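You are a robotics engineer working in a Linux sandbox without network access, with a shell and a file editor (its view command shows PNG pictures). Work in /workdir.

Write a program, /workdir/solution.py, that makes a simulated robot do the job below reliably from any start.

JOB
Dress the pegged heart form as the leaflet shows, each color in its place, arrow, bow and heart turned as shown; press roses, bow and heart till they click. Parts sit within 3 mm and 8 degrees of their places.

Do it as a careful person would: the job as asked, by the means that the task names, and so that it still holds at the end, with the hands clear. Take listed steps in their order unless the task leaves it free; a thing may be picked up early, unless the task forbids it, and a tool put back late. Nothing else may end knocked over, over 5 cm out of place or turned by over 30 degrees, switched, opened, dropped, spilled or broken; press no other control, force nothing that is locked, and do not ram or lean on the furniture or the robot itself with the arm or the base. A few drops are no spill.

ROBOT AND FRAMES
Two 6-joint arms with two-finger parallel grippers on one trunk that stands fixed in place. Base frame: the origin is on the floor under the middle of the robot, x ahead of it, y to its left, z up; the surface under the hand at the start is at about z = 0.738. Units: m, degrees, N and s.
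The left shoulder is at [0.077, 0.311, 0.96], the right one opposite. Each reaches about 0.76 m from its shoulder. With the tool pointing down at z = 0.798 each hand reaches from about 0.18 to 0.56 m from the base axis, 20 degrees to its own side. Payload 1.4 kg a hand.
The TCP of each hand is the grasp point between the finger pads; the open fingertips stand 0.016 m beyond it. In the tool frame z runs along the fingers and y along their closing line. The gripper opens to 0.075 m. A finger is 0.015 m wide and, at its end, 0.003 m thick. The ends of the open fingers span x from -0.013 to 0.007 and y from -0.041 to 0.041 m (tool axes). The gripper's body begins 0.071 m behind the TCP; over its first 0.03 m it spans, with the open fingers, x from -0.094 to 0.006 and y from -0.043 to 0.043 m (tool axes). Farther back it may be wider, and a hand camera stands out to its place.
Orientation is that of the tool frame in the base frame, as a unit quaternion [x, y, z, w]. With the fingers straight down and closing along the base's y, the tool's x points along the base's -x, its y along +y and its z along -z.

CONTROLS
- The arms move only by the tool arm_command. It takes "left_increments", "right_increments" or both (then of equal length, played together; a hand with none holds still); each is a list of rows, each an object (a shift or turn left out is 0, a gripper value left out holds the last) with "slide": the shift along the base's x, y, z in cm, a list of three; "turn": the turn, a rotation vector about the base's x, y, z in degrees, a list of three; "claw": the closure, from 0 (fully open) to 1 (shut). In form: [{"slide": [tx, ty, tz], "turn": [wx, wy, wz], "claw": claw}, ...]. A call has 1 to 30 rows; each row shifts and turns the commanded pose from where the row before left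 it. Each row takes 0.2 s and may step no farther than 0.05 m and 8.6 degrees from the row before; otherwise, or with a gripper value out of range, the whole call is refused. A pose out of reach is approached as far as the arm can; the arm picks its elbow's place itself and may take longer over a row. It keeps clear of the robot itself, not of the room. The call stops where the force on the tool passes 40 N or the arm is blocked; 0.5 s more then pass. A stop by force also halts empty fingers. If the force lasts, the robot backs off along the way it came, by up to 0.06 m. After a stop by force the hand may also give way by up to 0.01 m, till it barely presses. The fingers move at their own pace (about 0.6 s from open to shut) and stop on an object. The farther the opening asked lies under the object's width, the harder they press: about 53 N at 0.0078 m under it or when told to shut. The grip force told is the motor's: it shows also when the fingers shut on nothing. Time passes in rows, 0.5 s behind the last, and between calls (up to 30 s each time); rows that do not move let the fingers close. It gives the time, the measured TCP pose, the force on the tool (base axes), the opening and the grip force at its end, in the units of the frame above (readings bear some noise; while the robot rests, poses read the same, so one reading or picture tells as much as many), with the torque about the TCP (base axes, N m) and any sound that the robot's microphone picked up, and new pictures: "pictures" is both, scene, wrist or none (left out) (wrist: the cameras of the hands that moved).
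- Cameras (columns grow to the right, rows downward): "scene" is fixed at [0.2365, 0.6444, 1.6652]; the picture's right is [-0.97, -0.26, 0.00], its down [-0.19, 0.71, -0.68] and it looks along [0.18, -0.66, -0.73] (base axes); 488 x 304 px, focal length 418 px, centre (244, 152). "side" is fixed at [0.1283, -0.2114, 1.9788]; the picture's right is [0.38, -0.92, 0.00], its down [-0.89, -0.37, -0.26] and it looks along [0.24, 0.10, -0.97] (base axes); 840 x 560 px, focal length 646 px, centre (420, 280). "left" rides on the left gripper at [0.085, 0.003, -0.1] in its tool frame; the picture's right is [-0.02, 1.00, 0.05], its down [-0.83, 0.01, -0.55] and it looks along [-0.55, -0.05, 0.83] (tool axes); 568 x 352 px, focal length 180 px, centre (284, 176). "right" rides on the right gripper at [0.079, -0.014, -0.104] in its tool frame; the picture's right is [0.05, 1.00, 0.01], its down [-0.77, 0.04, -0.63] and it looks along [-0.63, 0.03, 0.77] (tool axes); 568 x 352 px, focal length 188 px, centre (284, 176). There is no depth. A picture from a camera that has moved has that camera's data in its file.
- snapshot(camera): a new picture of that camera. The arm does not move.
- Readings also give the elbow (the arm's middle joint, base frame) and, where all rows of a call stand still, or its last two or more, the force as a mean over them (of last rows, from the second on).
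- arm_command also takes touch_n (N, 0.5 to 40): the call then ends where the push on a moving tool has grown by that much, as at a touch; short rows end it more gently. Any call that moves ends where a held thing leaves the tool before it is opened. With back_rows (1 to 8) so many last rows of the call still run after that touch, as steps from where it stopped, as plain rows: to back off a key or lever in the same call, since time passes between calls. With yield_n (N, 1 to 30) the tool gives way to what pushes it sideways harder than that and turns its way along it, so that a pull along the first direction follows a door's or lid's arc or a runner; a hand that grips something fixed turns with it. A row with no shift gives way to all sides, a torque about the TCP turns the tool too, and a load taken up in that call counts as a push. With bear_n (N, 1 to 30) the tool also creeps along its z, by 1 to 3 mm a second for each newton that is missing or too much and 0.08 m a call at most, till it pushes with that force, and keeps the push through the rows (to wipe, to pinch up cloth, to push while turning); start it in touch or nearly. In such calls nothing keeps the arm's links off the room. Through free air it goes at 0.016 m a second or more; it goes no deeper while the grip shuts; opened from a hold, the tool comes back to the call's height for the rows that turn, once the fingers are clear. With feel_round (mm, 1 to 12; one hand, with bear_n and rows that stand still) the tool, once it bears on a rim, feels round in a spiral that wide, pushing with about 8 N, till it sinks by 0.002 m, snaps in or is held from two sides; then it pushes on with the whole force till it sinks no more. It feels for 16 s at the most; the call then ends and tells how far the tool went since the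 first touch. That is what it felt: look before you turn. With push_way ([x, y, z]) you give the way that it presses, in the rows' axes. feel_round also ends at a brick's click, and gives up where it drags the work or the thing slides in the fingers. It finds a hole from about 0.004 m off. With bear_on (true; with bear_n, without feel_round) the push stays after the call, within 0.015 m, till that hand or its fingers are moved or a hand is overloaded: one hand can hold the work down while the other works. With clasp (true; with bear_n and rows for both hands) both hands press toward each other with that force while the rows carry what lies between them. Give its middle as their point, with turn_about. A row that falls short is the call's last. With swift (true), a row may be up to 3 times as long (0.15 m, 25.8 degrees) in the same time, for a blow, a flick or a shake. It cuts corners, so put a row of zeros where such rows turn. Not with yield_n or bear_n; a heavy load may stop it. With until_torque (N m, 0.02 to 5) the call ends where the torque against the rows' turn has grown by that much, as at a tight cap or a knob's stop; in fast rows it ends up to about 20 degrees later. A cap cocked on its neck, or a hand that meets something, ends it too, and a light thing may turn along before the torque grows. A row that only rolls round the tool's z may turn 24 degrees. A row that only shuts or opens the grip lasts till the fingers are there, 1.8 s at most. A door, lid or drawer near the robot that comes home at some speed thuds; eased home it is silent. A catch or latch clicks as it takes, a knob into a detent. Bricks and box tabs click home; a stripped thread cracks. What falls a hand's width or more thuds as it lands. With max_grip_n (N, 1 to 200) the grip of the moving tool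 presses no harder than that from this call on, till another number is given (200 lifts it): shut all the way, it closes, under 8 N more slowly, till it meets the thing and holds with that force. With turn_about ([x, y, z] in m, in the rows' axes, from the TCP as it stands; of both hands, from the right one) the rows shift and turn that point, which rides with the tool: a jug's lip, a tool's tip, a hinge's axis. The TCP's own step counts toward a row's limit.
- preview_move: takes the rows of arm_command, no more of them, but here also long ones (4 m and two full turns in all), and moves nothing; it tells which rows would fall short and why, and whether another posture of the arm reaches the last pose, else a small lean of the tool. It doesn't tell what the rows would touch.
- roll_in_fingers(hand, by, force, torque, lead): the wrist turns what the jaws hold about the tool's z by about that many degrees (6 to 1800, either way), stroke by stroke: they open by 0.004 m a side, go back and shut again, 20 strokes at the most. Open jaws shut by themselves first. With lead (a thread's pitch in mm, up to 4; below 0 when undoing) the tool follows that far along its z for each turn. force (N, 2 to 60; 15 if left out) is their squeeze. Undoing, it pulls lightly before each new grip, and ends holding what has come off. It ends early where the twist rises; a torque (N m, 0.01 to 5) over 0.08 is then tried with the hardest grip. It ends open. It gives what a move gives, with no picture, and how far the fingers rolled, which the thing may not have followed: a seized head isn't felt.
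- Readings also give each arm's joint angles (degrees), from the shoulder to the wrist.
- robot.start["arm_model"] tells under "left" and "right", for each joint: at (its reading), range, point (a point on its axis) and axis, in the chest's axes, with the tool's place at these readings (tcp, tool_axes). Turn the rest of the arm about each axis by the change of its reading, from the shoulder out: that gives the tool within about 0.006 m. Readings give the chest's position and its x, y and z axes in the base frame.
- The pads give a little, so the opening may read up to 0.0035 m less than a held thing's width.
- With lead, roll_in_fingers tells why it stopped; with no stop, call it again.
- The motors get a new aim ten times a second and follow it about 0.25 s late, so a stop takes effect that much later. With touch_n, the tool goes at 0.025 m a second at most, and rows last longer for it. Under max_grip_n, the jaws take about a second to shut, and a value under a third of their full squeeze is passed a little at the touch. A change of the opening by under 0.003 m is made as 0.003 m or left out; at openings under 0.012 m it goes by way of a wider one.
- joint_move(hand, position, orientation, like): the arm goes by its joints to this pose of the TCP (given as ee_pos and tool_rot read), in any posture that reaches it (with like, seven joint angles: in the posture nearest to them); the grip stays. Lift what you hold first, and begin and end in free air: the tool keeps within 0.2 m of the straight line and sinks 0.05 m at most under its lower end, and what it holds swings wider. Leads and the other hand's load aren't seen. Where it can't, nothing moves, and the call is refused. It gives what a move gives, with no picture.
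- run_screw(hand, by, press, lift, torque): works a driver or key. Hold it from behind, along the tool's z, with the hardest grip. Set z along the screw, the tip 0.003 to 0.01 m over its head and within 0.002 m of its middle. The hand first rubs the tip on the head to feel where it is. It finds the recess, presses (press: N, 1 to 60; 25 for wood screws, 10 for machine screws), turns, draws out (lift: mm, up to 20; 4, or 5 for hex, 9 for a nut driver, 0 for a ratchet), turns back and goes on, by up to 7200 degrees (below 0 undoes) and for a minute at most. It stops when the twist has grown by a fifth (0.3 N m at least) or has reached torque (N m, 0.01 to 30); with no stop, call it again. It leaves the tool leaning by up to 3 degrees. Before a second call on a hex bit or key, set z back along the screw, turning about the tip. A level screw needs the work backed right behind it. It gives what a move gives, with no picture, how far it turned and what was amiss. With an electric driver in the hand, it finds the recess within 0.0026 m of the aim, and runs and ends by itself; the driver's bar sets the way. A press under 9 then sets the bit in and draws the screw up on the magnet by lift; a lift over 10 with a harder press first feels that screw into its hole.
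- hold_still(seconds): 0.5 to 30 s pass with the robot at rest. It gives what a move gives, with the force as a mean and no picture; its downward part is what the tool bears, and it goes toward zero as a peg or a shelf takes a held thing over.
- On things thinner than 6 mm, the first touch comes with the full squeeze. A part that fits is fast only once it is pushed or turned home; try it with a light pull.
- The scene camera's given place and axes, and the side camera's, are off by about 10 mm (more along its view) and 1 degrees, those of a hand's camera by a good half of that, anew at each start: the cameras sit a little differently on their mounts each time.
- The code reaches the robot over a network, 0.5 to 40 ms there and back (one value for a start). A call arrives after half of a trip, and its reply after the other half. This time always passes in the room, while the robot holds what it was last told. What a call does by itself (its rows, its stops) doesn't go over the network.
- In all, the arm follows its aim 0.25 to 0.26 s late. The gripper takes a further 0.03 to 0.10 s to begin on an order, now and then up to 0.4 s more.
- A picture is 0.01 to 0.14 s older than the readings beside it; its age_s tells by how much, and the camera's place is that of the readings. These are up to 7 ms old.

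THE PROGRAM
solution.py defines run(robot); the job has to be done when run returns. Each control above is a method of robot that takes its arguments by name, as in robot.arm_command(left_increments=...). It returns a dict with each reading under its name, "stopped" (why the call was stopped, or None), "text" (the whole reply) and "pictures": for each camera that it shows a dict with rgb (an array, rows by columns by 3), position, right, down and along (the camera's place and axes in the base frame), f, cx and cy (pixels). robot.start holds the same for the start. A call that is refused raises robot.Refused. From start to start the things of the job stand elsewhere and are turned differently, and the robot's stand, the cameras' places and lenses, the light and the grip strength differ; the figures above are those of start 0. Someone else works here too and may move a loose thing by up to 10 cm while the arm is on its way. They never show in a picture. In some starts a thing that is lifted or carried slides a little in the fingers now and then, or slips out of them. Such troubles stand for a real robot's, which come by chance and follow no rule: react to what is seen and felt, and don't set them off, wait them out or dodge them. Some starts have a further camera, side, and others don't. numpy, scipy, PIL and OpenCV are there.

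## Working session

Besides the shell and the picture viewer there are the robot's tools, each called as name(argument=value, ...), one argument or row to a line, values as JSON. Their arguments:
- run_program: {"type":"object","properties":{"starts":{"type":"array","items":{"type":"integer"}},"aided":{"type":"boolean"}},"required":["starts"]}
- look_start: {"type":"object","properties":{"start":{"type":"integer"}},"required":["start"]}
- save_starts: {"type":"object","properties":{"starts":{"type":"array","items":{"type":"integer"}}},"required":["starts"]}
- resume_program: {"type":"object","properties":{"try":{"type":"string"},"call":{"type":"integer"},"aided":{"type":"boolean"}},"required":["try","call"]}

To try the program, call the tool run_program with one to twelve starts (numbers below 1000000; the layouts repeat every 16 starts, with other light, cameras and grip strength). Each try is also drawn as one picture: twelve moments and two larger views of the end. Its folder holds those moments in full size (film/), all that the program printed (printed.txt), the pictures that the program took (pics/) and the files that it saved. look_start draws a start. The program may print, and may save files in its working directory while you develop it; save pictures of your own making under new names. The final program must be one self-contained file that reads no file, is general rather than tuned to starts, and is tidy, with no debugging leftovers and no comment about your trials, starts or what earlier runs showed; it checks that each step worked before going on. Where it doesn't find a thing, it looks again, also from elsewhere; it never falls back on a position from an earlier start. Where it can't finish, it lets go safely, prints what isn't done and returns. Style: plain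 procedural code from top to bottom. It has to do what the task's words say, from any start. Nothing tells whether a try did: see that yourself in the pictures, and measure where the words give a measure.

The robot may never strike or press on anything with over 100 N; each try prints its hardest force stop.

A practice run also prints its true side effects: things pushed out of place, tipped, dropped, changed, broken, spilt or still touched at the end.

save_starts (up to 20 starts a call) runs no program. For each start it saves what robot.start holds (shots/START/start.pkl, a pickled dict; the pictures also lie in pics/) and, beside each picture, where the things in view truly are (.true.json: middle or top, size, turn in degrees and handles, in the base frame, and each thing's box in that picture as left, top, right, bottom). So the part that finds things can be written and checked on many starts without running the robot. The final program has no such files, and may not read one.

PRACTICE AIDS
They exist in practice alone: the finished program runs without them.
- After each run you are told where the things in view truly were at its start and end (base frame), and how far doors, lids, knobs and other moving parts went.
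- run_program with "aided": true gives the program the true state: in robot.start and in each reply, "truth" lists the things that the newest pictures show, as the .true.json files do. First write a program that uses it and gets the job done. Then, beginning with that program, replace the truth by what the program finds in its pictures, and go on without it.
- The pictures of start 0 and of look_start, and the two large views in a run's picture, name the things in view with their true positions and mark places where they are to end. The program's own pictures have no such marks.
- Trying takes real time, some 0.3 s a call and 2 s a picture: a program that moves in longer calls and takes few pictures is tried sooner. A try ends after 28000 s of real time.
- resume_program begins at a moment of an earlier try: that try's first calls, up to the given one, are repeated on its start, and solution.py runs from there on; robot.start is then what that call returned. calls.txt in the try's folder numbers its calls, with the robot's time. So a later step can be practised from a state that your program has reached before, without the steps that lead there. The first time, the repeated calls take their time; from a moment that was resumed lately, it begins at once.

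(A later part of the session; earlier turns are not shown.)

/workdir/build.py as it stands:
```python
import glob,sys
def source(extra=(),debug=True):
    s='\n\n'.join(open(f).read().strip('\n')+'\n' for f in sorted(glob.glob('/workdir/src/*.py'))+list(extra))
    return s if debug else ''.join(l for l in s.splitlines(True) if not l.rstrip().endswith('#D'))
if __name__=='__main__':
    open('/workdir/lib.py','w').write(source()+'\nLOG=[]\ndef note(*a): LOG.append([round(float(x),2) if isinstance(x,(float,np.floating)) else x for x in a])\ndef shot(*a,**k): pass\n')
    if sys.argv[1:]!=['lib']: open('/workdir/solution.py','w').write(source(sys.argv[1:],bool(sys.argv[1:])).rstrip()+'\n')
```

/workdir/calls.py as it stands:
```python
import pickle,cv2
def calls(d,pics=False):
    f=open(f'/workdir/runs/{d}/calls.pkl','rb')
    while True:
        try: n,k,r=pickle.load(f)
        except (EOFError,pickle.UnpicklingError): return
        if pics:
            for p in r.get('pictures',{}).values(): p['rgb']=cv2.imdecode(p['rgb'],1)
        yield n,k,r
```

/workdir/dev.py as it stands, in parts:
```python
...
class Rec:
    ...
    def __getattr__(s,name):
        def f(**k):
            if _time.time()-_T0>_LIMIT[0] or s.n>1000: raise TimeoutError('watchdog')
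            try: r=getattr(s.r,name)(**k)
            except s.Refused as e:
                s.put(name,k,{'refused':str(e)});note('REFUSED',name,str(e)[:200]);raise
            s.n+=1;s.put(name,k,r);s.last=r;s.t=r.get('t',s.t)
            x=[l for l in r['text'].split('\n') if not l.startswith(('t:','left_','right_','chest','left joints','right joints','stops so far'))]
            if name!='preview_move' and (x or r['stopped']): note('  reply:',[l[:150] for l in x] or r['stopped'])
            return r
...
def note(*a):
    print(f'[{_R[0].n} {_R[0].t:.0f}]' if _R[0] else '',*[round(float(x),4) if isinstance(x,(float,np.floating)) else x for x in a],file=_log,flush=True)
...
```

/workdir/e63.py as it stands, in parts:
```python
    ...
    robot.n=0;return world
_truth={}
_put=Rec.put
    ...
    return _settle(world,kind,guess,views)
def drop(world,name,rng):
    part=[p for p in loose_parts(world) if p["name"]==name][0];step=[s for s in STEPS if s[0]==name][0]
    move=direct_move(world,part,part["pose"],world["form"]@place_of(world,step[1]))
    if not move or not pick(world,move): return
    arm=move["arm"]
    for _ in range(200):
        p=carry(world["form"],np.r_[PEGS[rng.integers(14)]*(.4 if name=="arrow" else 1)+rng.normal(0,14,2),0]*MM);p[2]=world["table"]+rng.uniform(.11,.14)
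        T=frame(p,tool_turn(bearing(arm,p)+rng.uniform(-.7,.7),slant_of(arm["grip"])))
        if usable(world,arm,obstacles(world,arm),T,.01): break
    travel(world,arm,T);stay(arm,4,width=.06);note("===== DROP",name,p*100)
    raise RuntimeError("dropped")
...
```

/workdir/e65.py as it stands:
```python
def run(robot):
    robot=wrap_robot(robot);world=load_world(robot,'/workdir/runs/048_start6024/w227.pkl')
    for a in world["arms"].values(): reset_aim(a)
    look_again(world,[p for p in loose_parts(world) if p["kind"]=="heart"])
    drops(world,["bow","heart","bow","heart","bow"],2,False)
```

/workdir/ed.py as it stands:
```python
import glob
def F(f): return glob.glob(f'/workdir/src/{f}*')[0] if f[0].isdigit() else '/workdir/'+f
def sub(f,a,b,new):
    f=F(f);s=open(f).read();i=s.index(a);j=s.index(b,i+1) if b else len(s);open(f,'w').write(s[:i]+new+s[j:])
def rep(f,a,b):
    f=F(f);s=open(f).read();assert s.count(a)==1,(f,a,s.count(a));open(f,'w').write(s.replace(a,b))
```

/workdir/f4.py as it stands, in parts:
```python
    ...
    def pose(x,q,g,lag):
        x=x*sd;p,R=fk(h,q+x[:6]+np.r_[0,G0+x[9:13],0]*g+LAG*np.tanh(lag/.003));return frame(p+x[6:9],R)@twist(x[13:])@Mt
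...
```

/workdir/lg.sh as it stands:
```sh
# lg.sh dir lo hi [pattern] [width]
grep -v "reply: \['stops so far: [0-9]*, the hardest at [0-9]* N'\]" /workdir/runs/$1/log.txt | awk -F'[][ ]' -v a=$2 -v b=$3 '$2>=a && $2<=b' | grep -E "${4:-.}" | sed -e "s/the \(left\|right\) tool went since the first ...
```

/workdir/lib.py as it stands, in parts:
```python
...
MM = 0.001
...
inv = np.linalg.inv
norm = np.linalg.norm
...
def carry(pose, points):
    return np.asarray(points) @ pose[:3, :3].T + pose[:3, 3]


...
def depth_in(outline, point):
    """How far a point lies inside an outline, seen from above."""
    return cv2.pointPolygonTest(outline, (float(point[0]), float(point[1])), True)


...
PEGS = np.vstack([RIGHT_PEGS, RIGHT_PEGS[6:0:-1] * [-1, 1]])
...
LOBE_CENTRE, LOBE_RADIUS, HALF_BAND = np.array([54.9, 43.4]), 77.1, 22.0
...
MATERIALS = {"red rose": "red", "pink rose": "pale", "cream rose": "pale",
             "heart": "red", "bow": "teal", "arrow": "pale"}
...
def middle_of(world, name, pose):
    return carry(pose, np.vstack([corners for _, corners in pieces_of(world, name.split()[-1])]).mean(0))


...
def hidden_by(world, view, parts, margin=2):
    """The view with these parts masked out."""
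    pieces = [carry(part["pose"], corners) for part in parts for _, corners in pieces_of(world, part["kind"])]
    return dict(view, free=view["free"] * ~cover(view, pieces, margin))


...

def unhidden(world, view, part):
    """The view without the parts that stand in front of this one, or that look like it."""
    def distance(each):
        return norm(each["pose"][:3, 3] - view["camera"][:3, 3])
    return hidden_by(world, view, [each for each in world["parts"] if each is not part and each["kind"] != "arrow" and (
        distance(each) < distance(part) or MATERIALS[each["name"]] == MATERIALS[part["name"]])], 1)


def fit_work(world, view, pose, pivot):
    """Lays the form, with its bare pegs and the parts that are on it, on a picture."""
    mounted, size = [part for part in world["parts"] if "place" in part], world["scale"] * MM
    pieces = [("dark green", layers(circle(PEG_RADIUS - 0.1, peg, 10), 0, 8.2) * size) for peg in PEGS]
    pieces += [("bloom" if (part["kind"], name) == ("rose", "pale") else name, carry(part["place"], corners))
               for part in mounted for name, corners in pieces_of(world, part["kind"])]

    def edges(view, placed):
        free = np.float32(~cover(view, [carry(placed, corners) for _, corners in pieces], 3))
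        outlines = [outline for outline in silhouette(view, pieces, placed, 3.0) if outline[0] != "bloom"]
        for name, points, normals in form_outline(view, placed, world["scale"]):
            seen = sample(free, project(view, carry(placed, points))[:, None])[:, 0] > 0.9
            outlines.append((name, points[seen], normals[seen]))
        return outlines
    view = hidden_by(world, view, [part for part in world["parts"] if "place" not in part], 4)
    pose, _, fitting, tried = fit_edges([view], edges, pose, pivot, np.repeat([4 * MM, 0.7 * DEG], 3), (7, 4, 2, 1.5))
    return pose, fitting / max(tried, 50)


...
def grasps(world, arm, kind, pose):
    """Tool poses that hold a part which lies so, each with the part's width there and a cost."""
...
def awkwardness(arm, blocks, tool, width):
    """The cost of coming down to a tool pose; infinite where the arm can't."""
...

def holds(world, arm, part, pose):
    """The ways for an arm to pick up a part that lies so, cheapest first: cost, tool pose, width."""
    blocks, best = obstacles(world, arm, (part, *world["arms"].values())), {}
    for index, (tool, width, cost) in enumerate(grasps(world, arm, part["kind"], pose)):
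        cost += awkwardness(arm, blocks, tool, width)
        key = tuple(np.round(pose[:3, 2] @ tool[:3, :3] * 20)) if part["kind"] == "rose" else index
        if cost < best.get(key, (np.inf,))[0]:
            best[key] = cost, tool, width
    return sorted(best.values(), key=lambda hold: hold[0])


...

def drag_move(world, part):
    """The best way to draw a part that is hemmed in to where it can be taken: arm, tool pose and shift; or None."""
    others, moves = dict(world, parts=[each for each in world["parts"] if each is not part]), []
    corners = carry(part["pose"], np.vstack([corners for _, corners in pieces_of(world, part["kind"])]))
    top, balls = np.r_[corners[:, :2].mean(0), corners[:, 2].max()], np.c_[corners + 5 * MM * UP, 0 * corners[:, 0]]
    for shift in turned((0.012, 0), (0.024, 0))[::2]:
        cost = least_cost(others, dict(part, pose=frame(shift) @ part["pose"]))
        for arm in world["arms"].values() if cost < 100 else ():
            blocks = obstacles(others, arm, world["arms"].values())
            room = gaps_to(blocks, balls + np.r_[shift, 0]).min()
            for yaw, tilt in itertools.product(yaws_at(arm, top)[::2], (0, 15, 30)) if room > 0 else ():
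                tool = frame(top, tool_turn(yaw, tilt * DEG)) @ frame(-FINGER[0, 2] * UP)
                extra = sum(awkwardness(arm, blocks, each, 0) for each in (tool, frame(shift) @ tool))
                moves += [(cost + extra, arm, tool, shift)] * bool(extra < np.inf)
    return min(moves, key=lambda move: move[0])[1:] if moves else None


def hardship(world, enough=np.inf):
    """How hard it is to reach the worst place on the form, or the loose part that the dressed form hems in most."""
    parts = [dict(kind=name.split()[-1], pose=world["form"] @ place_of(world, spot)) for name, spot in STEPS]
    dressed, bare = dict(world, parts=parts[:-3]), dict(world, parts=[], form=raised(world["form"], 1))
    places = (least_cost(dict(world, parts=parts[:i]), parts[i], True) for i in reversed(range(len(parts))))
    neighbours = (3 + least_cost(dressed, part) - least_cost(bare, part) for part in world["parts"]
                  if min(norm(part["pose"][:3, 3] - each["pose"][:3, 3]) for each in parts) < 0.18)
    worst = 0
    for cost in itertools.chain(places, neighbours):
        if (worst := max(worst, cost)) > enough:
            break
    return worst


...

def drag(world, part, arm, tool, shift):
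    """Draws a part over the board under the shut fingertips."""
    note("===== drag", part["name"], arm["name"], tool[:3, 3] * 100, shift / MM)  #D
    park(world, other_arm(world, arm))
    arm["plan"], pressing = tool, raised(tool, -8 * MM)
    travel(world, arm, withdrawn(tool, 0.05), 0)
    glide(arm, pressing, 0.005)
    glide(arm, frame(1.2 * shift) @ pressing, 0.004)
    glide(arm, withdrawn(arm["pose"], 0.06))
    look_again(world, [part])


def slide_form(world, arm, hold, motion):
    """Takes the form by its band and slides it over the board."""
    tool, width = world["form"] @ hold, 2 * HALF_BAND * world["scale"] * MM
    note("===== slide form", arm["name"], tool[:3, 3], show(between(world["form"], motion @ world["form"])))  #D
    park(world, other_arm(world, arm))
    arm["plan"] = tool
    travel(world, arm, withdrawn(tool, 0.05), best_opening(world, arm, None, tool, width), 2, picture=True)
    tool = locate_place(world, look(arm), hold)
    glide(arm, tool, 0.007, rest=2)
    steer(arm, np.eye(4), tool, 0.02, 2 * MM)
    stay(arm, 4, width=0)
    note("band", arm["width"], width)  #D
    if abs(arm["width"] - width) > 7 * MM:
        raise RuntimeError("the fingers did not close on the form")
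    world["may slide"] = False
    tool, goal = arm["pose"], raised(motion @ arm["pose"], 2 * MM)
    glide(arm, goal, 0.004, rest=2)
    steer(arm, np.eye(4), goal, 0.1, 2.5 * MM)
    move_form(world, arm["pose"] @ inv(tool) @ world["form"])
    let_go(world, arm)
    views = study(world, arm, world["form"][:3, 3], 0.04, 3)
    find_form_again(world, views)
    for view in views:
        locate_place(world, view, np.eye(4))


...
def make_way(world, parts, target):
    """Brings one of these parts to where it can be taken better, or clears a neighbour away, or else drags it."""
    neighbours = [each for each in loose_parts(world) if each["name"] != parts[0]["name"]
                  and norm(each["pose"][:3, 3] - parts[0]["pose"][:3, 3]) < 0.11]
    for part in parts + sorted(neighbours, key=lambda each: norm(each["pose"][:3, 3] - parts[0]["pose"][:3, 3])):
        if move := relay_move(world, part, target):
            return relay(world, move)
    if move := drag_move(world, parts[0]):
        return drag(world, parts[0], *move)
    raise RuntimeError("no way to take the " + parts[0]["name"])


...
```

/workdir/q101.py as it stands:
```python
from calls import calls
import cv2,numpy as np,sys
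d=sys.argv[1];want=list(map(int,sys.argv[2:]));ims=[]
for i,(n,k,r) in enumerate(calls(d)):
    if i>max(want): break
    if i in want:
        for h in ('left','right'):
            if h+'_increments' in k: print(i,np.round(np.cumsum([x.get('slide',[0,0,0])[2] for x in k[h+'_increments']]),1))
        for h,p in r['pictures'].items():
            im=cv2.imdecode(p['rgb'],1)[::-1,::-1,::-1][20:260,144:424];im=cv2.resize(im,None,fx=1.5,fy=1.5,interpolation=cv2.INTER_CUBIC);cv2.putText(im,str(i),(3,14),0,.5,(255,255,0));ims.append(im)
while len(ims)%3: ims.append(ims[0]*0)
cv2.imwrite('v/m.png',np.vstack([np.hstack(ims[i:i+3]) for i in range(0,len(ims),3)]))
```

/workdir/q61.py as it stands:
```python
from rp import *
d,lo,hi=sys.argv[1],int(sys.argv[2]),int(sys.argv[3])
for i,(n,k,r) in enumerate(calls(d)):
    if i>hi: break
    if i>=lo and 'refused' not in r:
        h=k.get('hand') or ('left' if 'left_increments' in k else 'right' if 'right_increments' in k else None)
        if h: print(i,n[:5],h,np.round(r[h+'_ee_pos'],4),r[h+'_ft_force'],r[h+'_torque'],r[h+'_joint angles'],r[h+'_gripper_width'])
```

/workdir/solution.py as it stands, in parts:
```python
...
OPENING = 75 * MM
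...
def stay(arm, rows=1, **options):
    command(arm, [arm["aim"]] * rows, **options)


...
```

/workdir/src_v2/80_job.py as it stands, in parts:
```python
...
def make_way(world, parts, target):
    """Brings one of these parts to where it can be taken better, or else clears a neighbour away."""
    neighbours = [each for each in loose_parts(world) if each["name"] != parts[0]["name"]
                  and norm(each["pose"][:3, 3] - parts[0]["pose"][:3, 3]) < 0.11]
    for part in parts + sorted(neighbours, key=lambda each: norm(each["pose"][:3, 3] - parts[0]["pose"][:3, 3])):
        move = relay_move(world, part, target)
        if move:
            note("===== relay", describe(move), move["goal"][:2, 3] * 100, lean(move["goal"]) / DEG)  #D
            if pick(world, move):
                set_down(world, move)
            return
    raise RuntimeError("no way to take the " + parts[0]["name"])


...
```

```bash
cd /workdir && grep -h "form again" runs/04[89]_start6024/log.txt | head -4; grep -h "form again" runs/03[3-9]*/log.txt | awk '{print $1,$5}' | tr '\n' ' '; ./lg.sh 049_start6024 66 66 mounted 100; ./lg.sh 049_start6024 100 190 "sight|hole" 150; python3 q61.py 049_start6024 85 91 | cut -c1-150;  rm -f v/m.png; python3 q101.py 049_start6024 106 146 186 >/dev/null
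```

```text
[52 1468] form again 0.1876 [  -0.63   -0.09 -776.4     0.      0.      0.  ]
[227 1951] form again 0.2076 [ -10.63  -12.59 -776.4     0.      0.     -6.  ]
[277 2040] form again 0.211 [   0.     0.  -776.4    0.     0.     0. ]
[327 2127] form again 0.1945 [   0.     0.  -776.4    0.     0.     0. ]
[108 0.4773 [449 0.2001 [524 0.1972 [109 0.6344 [536 0.1799 [112 0.5682 [210 0.5376 [284 0.5293 [362 0.5253 [433 0.5385 [506 0.5383 [577 0.5281 [656 0.5223 [108 0.6253 [108 0.5813 [107 0.58 [108 0.5028 [454 0.2201 [512 0.2068 [570 0.2109 [628 0.2135 [688 0.2169 [744 0.2092 [800 0.2109 [878 0.2151 [947 0.213 [343 0.2468 [492 0.2355 [112 0.5561 [112 0.6418 [110 0.6497 [373 0.2629 [109 0.5381 [255 0.3906 [109 0.6059 [111 0.5764 [109 0.4615 [354 0.2828 [518 0.2303 [285 0.6094 [436 0.2932 [500 0.2892 [564 0.2864 [628 0.2865 [694 0.2935 [762 0.2994 [828 0.2935 [894 0.2918 [962 0.2822 [110 0.5862 [363 0.3956 [111 0.6977 [108 0.4612 [114 0.5709 [66 2022] mounted red rose 4 [0. 0. 0. 0.] 0.671
[66 2022] mounted red rose 4 [0. 0. 0. 0.] 0.91
[66 2022] mounted red rose 4 [0. 0. 0. 0.] 0.9156
[66 2022] mounted cream rose 4 [0. 0. 0. 0.] 0.9018
[66 2022] mounted cream rose 4 [0. 0. 0. 0.] 0.9324
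[66 2022] mounted cream rose 4 [0. 0. 0. 0.] 0.8876
[66 2022] mounted cream rose 4 [0. 0. 0. 0.] 0.921
[66 2022] mounted pink rose 4 [0. 0. 0. 0.] 0.8143
[66 2022] mounted pink rose 4 [0. 0. 0. 0.] 0.6613
[66 2022] mounted pink rose 4 [0. 0. 0. 0.] 0.8056
[66 2022] mounted pink rose 4 [0. 0. 0. 0.] 0.7429
[66 2022] mounted arrow 4 [8.7 1.38 1.04 0.88] 0.8245
[102 2145] hole [0.57 0.7 0.81]
[104 2180] sight [-3.46 -0.08 0.13] -0.1343 [-1.54 -3.48 1.99 -5.2 ] 0.0933
[121 2225] hole [1.46 0.73 0.6 ]
[142 2305] hole [1.16 0.59 0.65]
[144 2341] sight [-3.29 -0.39 0.15] -0.2706 [ 1.8 -0.36 -0.1 -0.08] 0.0506
[161 2385] hole [2.47 0.52 0.61]
[182 2466] hole [0.63 1.09 1.04]
[184 2491] sight [-3.65 0.11 0.2 ] -0.4859 [-4.66 0.08 -0.01 3.92] 0.0952
[184 2491] hole [1.54]
85 arm_c right [ 0.45 -0.01  0.84] [0.6, 1.5, 0.7] [-0.02, 0.02, 0.04] [36.0, 45.4, 0.0, 72.9, 46.8, 99.4, 50.8] 0.0
86 arm_c right [ 0.45 -0.01  0.79] [-0.8, -0.6, 3.6] [-0.06, 0.07, 0.0] [36.1, 49.3, 0.0, 77.1, 39.2, 99.5, 50.9] 0.0
87 arm_c right [ 0.45 -0.01  0.79] [1.4, 1.2, 3.7] [-0.02, 0.03, 0.0] [36.2, 46.4, 0.0, 82.5, 33.8, 99.5, 51.2] 0.0
88 arm_c right [ 0.45 -0.01  0.85] [-1.6, -1.0, -1.1] [0.03, -0.02, -0.01] [36.1, 41.8, 0.0, 76.6, 44.5, 99.5, 51.1] 0.0
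89 joint right [ 0.45 -0.01  0.85] [1.3, 0.9, 0.1] [-0.01, -0.01, 0.02] [36.1, 41.8, 0.0, 76.6, 44.6, 99.5, 51.1] 0.0
90 arm_c right [ 0.45 -0.02  0.9 ] [1.6, 0.9, 0.6] [-0.06, 0.02, 0.01] [27.9, 48.0, 0.0, 57.5, 67.4, 81.7, 59.7] 0.0747
91 joint right [ 0.45 -0.02  0.9 ] [0.2, 0.4, 0.6] [-0.01, 0.01, 0.01] [28.0, 48.0, 0.0, 57.5, 67.4, 81.8, 59.6] 0.0747Traceback (most recent call last):
  File "/workdir/q101.py", line 12, in <module>
    cv2.imwrite('v/m.png',np.vstack([np.hstack(ims[i:i+3]) for i in range(0,len(ims),3)]))
                          ~~~~~~~~~^^^^^^^^^^^^^^^^^^^^^^^^^^^^^^^^^^^^^^^^^^^^^^^^^^^^^^
    return _nx.concatenate(arrs, 0, dtype=dtype, casting=casting)
           ~~~~~~~~~~~~~~~^^^^^^^^^^^^^^^^^^^^^^^^^^^^^^^^^^^^^^^
ValueError: need at least one array to concatenate
```

View /workdir/runs/049_start6024/film.png

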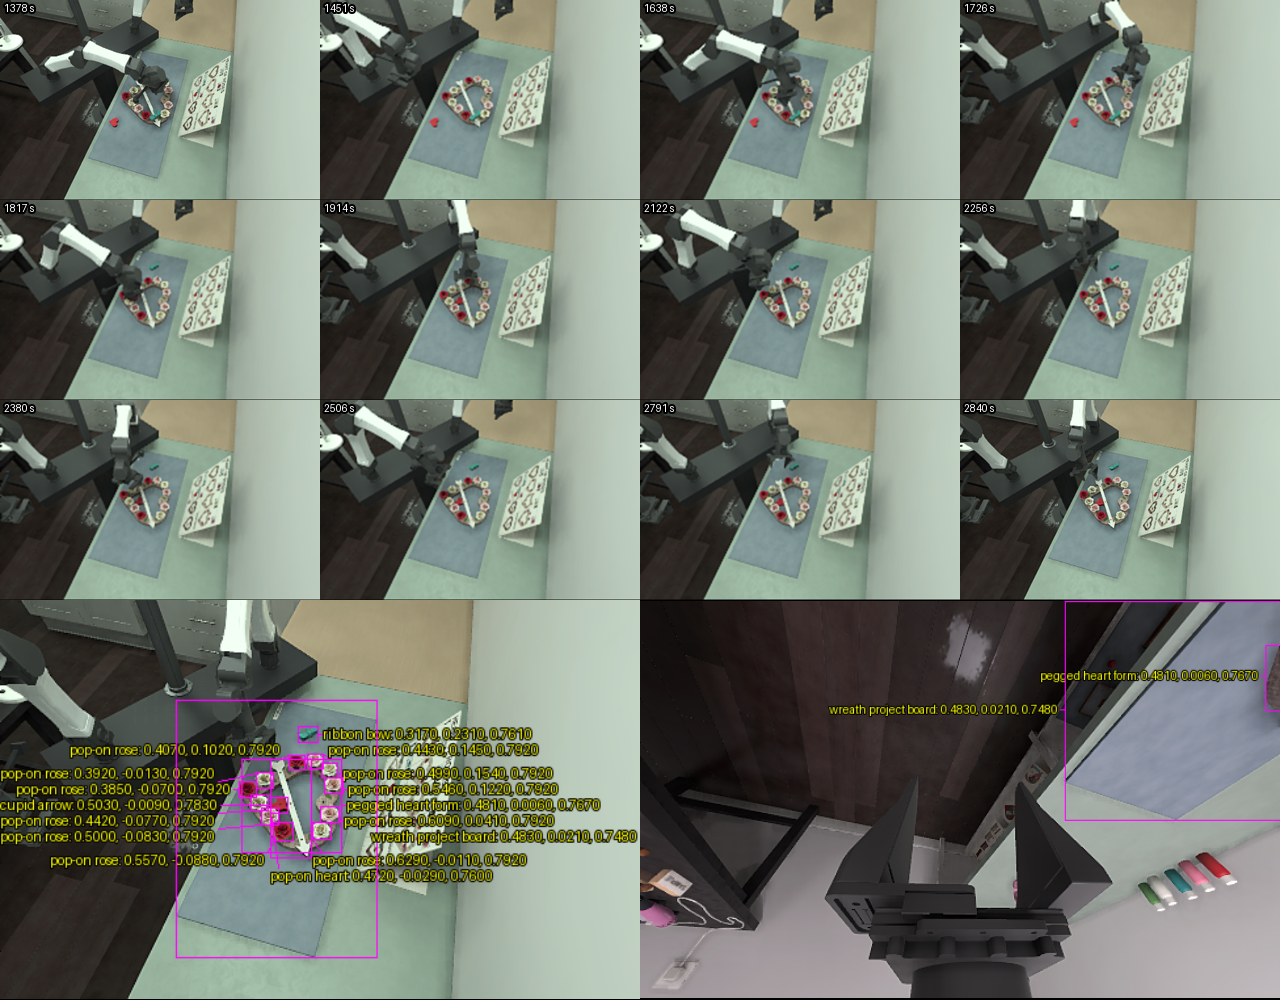

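```bash
cd /workdir && cat > _e.py <<'EOF'
from ed import *
sub('60','def drag_move','def hardship','')
sub('70','def drag(','def slide_form','')
rep('80','''or clears a neighbour away, or else drags it."""''','''or else clears a neighbour away."""''')
rep('80','''    if move := drag_move(world, parts[0]):
        return drag(world, parts[0], *move)
''','')
sub('50','def unhidden','def fit_work','''def unhidden(world, view, part):
    """The view without the parts that stand in front of this one, span it, or look like it."""
    def hides(other):
        if other["kind"] == "arrow":
            return other["pose"][2, 3] > middle_of(world, part["name"], part["pose"])[2] + 5 * MM
        nearer = norm(other["pose"][:3, 3] - eye) < norm(part["pose"][:3, 3] - eye)
        return nearer or MATERIALS[other["name"]] == MATERIALS[part["name"]]
    eye = view["camera"][:3, 3]
    return hidden_by(world, view, [other for other in world["parts"] if other is not part and hides(other)], 1)


''')
rep('60','''    for index, (tool, width, cost) in enumerate(grasps(world, arm, part["kind"], pose)):
        cost += awkwardness(arm, blocks, tool, width)
''','''    hemmed_in = part["kind"] != "form" and lies_in_form(world, pose)
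    for index, (tool, width, cost) in enumerate(grasps(world, arm, part["kind"], pose)):
        if hemmed_in and awkwardness(arm, blocks, tool, width) == np.inf:    # the fingers have to pass closer to it
            width, cost = width - 5 * MM, cost + 10
        cost += awkwardness(arm, blocks, tool, width)
''')
rep('60','''def holds(''','''def lies_in_form(world, pose):
    """Whether a part lies on the board within the form's band."""
    point = carry(inv(world["form"]), pose[:3, 3]) / MM
    return depth_in(np.float32(PEGS), point) > HALF_BAND and point[2] < -2


def holds(''')
EOF
python3 _e.py; python3 build.py dev.py e63.py e65.py; python3 q104.py
```

```text
('heart', 0) 0.9 [5 6 5 6 4 6 6 6 4 6 5 6]
('heart', 180) 0.71 [4 3 5 4 4 4 2 4 5 5 6 5]
('bow', 0) 0.9 [5 6 5 5 5 5 6 6 5 6 5 6]
('pink rose', 0) 0.81 [6 4 5 4 6 6 4 5 5 5 4 4]
('pink rose', 62) 0.88 [4 6 6 6 4 4 6 6 4 6 5 6]
('pink rose', 180) 1.0 [6 6 6 6 6 6 6 6 6 6 6 6]
```

resume_program(
  try="048_start6024",
  call=805,
  aided=true,
)

```text
start 6024: the program ran to its end; ended at 2470 s after 220 calls; force stops 0; side effects: rose arrow is still touched; picture: runs/050_start6024/film.png
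truly, at the start (base frame, m): pegged heart form middle [0.491, 0.018, 0.767], turned -46.0 degrees; cupid arrow middle [0.651, -0.314, 0.763], turned 42.0 degrees; pop-on rose middle [0.325, 0.244, 0.771], turned 23.0 degrees; pop-on rose middle [0.586, 0.499, 0.762], turned 129.0 degrees; pop-on rose middle [0.191, 0.282, 0.771], turned -170.0 degrees; pop-on rose middle [0.24, 0.217, 0.771], turned -21.0 degrees; pop-on rose middle [0.308, 0.17, 0.771], turned -161.0 degrees; pop-on rose middle [0.267, 0.12, 0.771], turned -36.0 degrees; pop-on rose middle [0.437, 0.274, 0.771], turned 74.0 degrees; pop-on rose middle [0.332, 0.32, 0.771], turned -150.0 degrees; pop-on rose middle [0.322, 0.432, 0.762], turned -146.0 degrees; pop-on rose middle [0.496, 0.413, 0.762], turned -56.0 degrees; pop-on rose middle [0.255, 0.331, 0.771], turned -20.0 degrees; ribbon bow middle [0.661, -0.145, 0.761], turned -80.0 degrees; pop-on heart middle [0.473, -0.213, 0.76], turned -28.0 degrees; wreath project board middle [0.483, 0.021, 0.748], turned -60.0 degrees
truly, at the end (base frame, m): pegged heart form middle [0.481, 0.006, 0.767], turned -52.0 degrees; cupid arrow middle [0.504, -0.009, 0.783], turned -27.0 degrees; pop-on rose middle [0.557, -0.088, 0.792], turned -28.0 degrees; pop-on rose middle [0.407, 0.102, 0.792], turned 45.0 degrees; pop-on rose middle [0.385, -0.07, 0.792], turned -158.0 degrees; pop-on rose middle [0.392, -0.012, 0.792], turned -26.0 degrees; pop-on rose middle [0.629, -0.011, 0.792], turned 164.0 degrees; pop-on rose middle [0.442, -0.076, 0.792], turned -115.0 degrees; pop-on rose middle [0.499, 0.154, 0.792], turned 69.0 degrees; pop-on rose middle [0.546, 0.122, 0.792], turned -171.0 degrees; pop-on rose middle [0.5, -0.083, 0.792],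 turned -133.0 degrees; pop-on rose middle [0.609, 0.041, 0.792], turned -125.0 degrees; pop-on rose middle [0.443, 0.145, 0.792], turned 81.0 degrees; ribbon bow middle [0.317, 0.231, 0.761], turned -94.0 degrees; pop-on heart middle [0.463, -0.025, 0.76], turned -102.0 degrees; wreath project board middle [0.483, 0.021, 0.748], turned -60.0 degrees
```

```bash
cd /workdir && cat > dl.sh <<'EOF'
grep -E "=====|MISHAP|TRUE|found|GONE|reply|drawn" runs/$1/log.txt | tr -s ' ' | sed -E 's/^\[([0-9]+) [0-9]+\]/\1/' | cut -c1-110 | awk '/TRUE/{t=$0;next} /found/{if(t!=""){$1="";$2="";$3="";print t " ->" $0;t="";next}} {print}' | head -${2:-120}
EOF
sh dl.sh 050_start6024
```

```text
18 TRUE heart [46.3 -2.5 76. ] -102.0 180 ->   [46.41 -3.24 77.13] -80 180 0.7257
18 ===== relay heart [46.41 -3.24] L tilt5>5 roll-81>31 w40 x-7 bank-0 =76.2 [30.68 14.08] 180.0
20 GONE ['heart']
37 TRUE heart [46.3 -2.5 76. ] -102.0 180 ->   [46.42 -3.19 77.13] -79 180 0.5848
37 ===== relay heart [46.42 -3.19] L tilt5>5 roll-80>21 w40 x-7 bank0 =75.2 [29.58 13.06] 180.0
39 GONE ['heart']
42 reply: ['left hand out of reach, approached as far as the arm can: row 7 (row 7: joint 4 at its end (1 is a
59 TRUE heart [46.3 -2.5 76. ] -102.0 180 ->   [46.96 -2.86 75.61] 97 0 0.4186
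59 MISHAP no way to take the heart
107 TRUE bow [31.7 23.1 76.1] -94.0 0 ->   [33.19 22.48 75.61] -96 0 0.7692
107 TRUE heart [46.3 -2.5 76. ] -102.0 180 ->   [46.34 -3.26 77.13] -76 180 0.7221
121 TRUE heart [46.3 -2.5 76. ] -102.0 180 ->   [46.42 -3.13 77.13] -79 180 0.6645
121 MISHAP no way to take the heart
167 TRUE bow [31.7 23.1 76.1] -94.0 0 ->   [33.19 22.68 75.61] -96 0 0.7915
167 TRUE heart [46.3 -2.5 76. ] -102.0 180 ->   [46.52 -3.15 75.61] 103 0 0.7366
167 ===== relay heart [46.52 -3.15] L tilt15>15 roll-81>53 w45 x6 bank0 =12.6 [45.71 22.63] 0.0
172 GONE ['heart']
190 TRUE heart [46.3 -2.5 76. ] -102.0 180 ->   [45.81 -2.94 75.61] -129 0 0.4969
190 ===== relay heart [45.81 -2.94] L tilt15>15 roll-88>34 w46 x-0 bank0 =20.1 [31.6 11.51] 0.0
192 GONE ['heart']
210 TRUE heart [46.3 -2.5 76. ] -102.0 180 ->   [46.43 -3.29 77.13] -79 180 0.522
210 ===== relay heart [46.43 -3.29] L tilt5>5 roll-80>6 w40 x-7 bank0 =74.9 [30.01 13.01] 180.0
220 MISHAP the hand does not get to the heart
```

```bash
cd /workdir && cat > _e.py <<'EOF'
from ed import *
rep('60','''    hemmed_in = part["kind"] != "form" and lies_in_form(world, pose)
''','')
rep('60','''        if hemmed_in and awkwardness(arm, blocks, tool, width) == np.inf:    # the fingers have to pass closer to it
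            width, cost = width - 5 * MM, cost + 10
''','')
sub('60','def lies_in_form','def holds(','')
EOF
python3 _e.py; sed -i 's/s.n>1000/s.n>1300/' dev.py; python3 - <<'EOF'
s=open('/workdir/e63.py').read()
s=s[s.index('_truth={}'):s.index('def drop(')]+'''
_seat=seat;_todo=[]
def seat(world,move):
    if 'rng' not in world:
        world['rng']=rng=np.random.default_rng(int(abs(world['form'][0,3])*1e6));_todo.extend([rng.integers(4,8),rng.integers(8,11),11,rng.integers(12,14)])
    n=sum("place" in p for p in world["parts"]);rng=world['rng']
    if n not in _todo: return _seat(world,move)
    _todo.remove(n);arm=move["arm"];global follow;f=follow
    def cut(arm,path,rest=1,**o):
        k=max(2,int(len(path)*rng.uniform(.5,1)));f(arm,path[:k],0);stay(arm,4,width=min(arm["width"]+.015,OPENING))
        note("===== DROP",move["part"]["name"],carry(inv(world["form"]),move["part"]["pose"][:3,3])/MM);raise RuntimeError("dropped %d"%n)
    follow=cut
    try: _seat(world,move)
    finally: follow=f;arm["load"]=None
'''
open('/workdir/e66.py','w').write(s)
EOF
python3 build.py dev.py e66.py; python3 -c "import ast;ast.parse(open('solution.py').read())"
```

```text
(no output)
```

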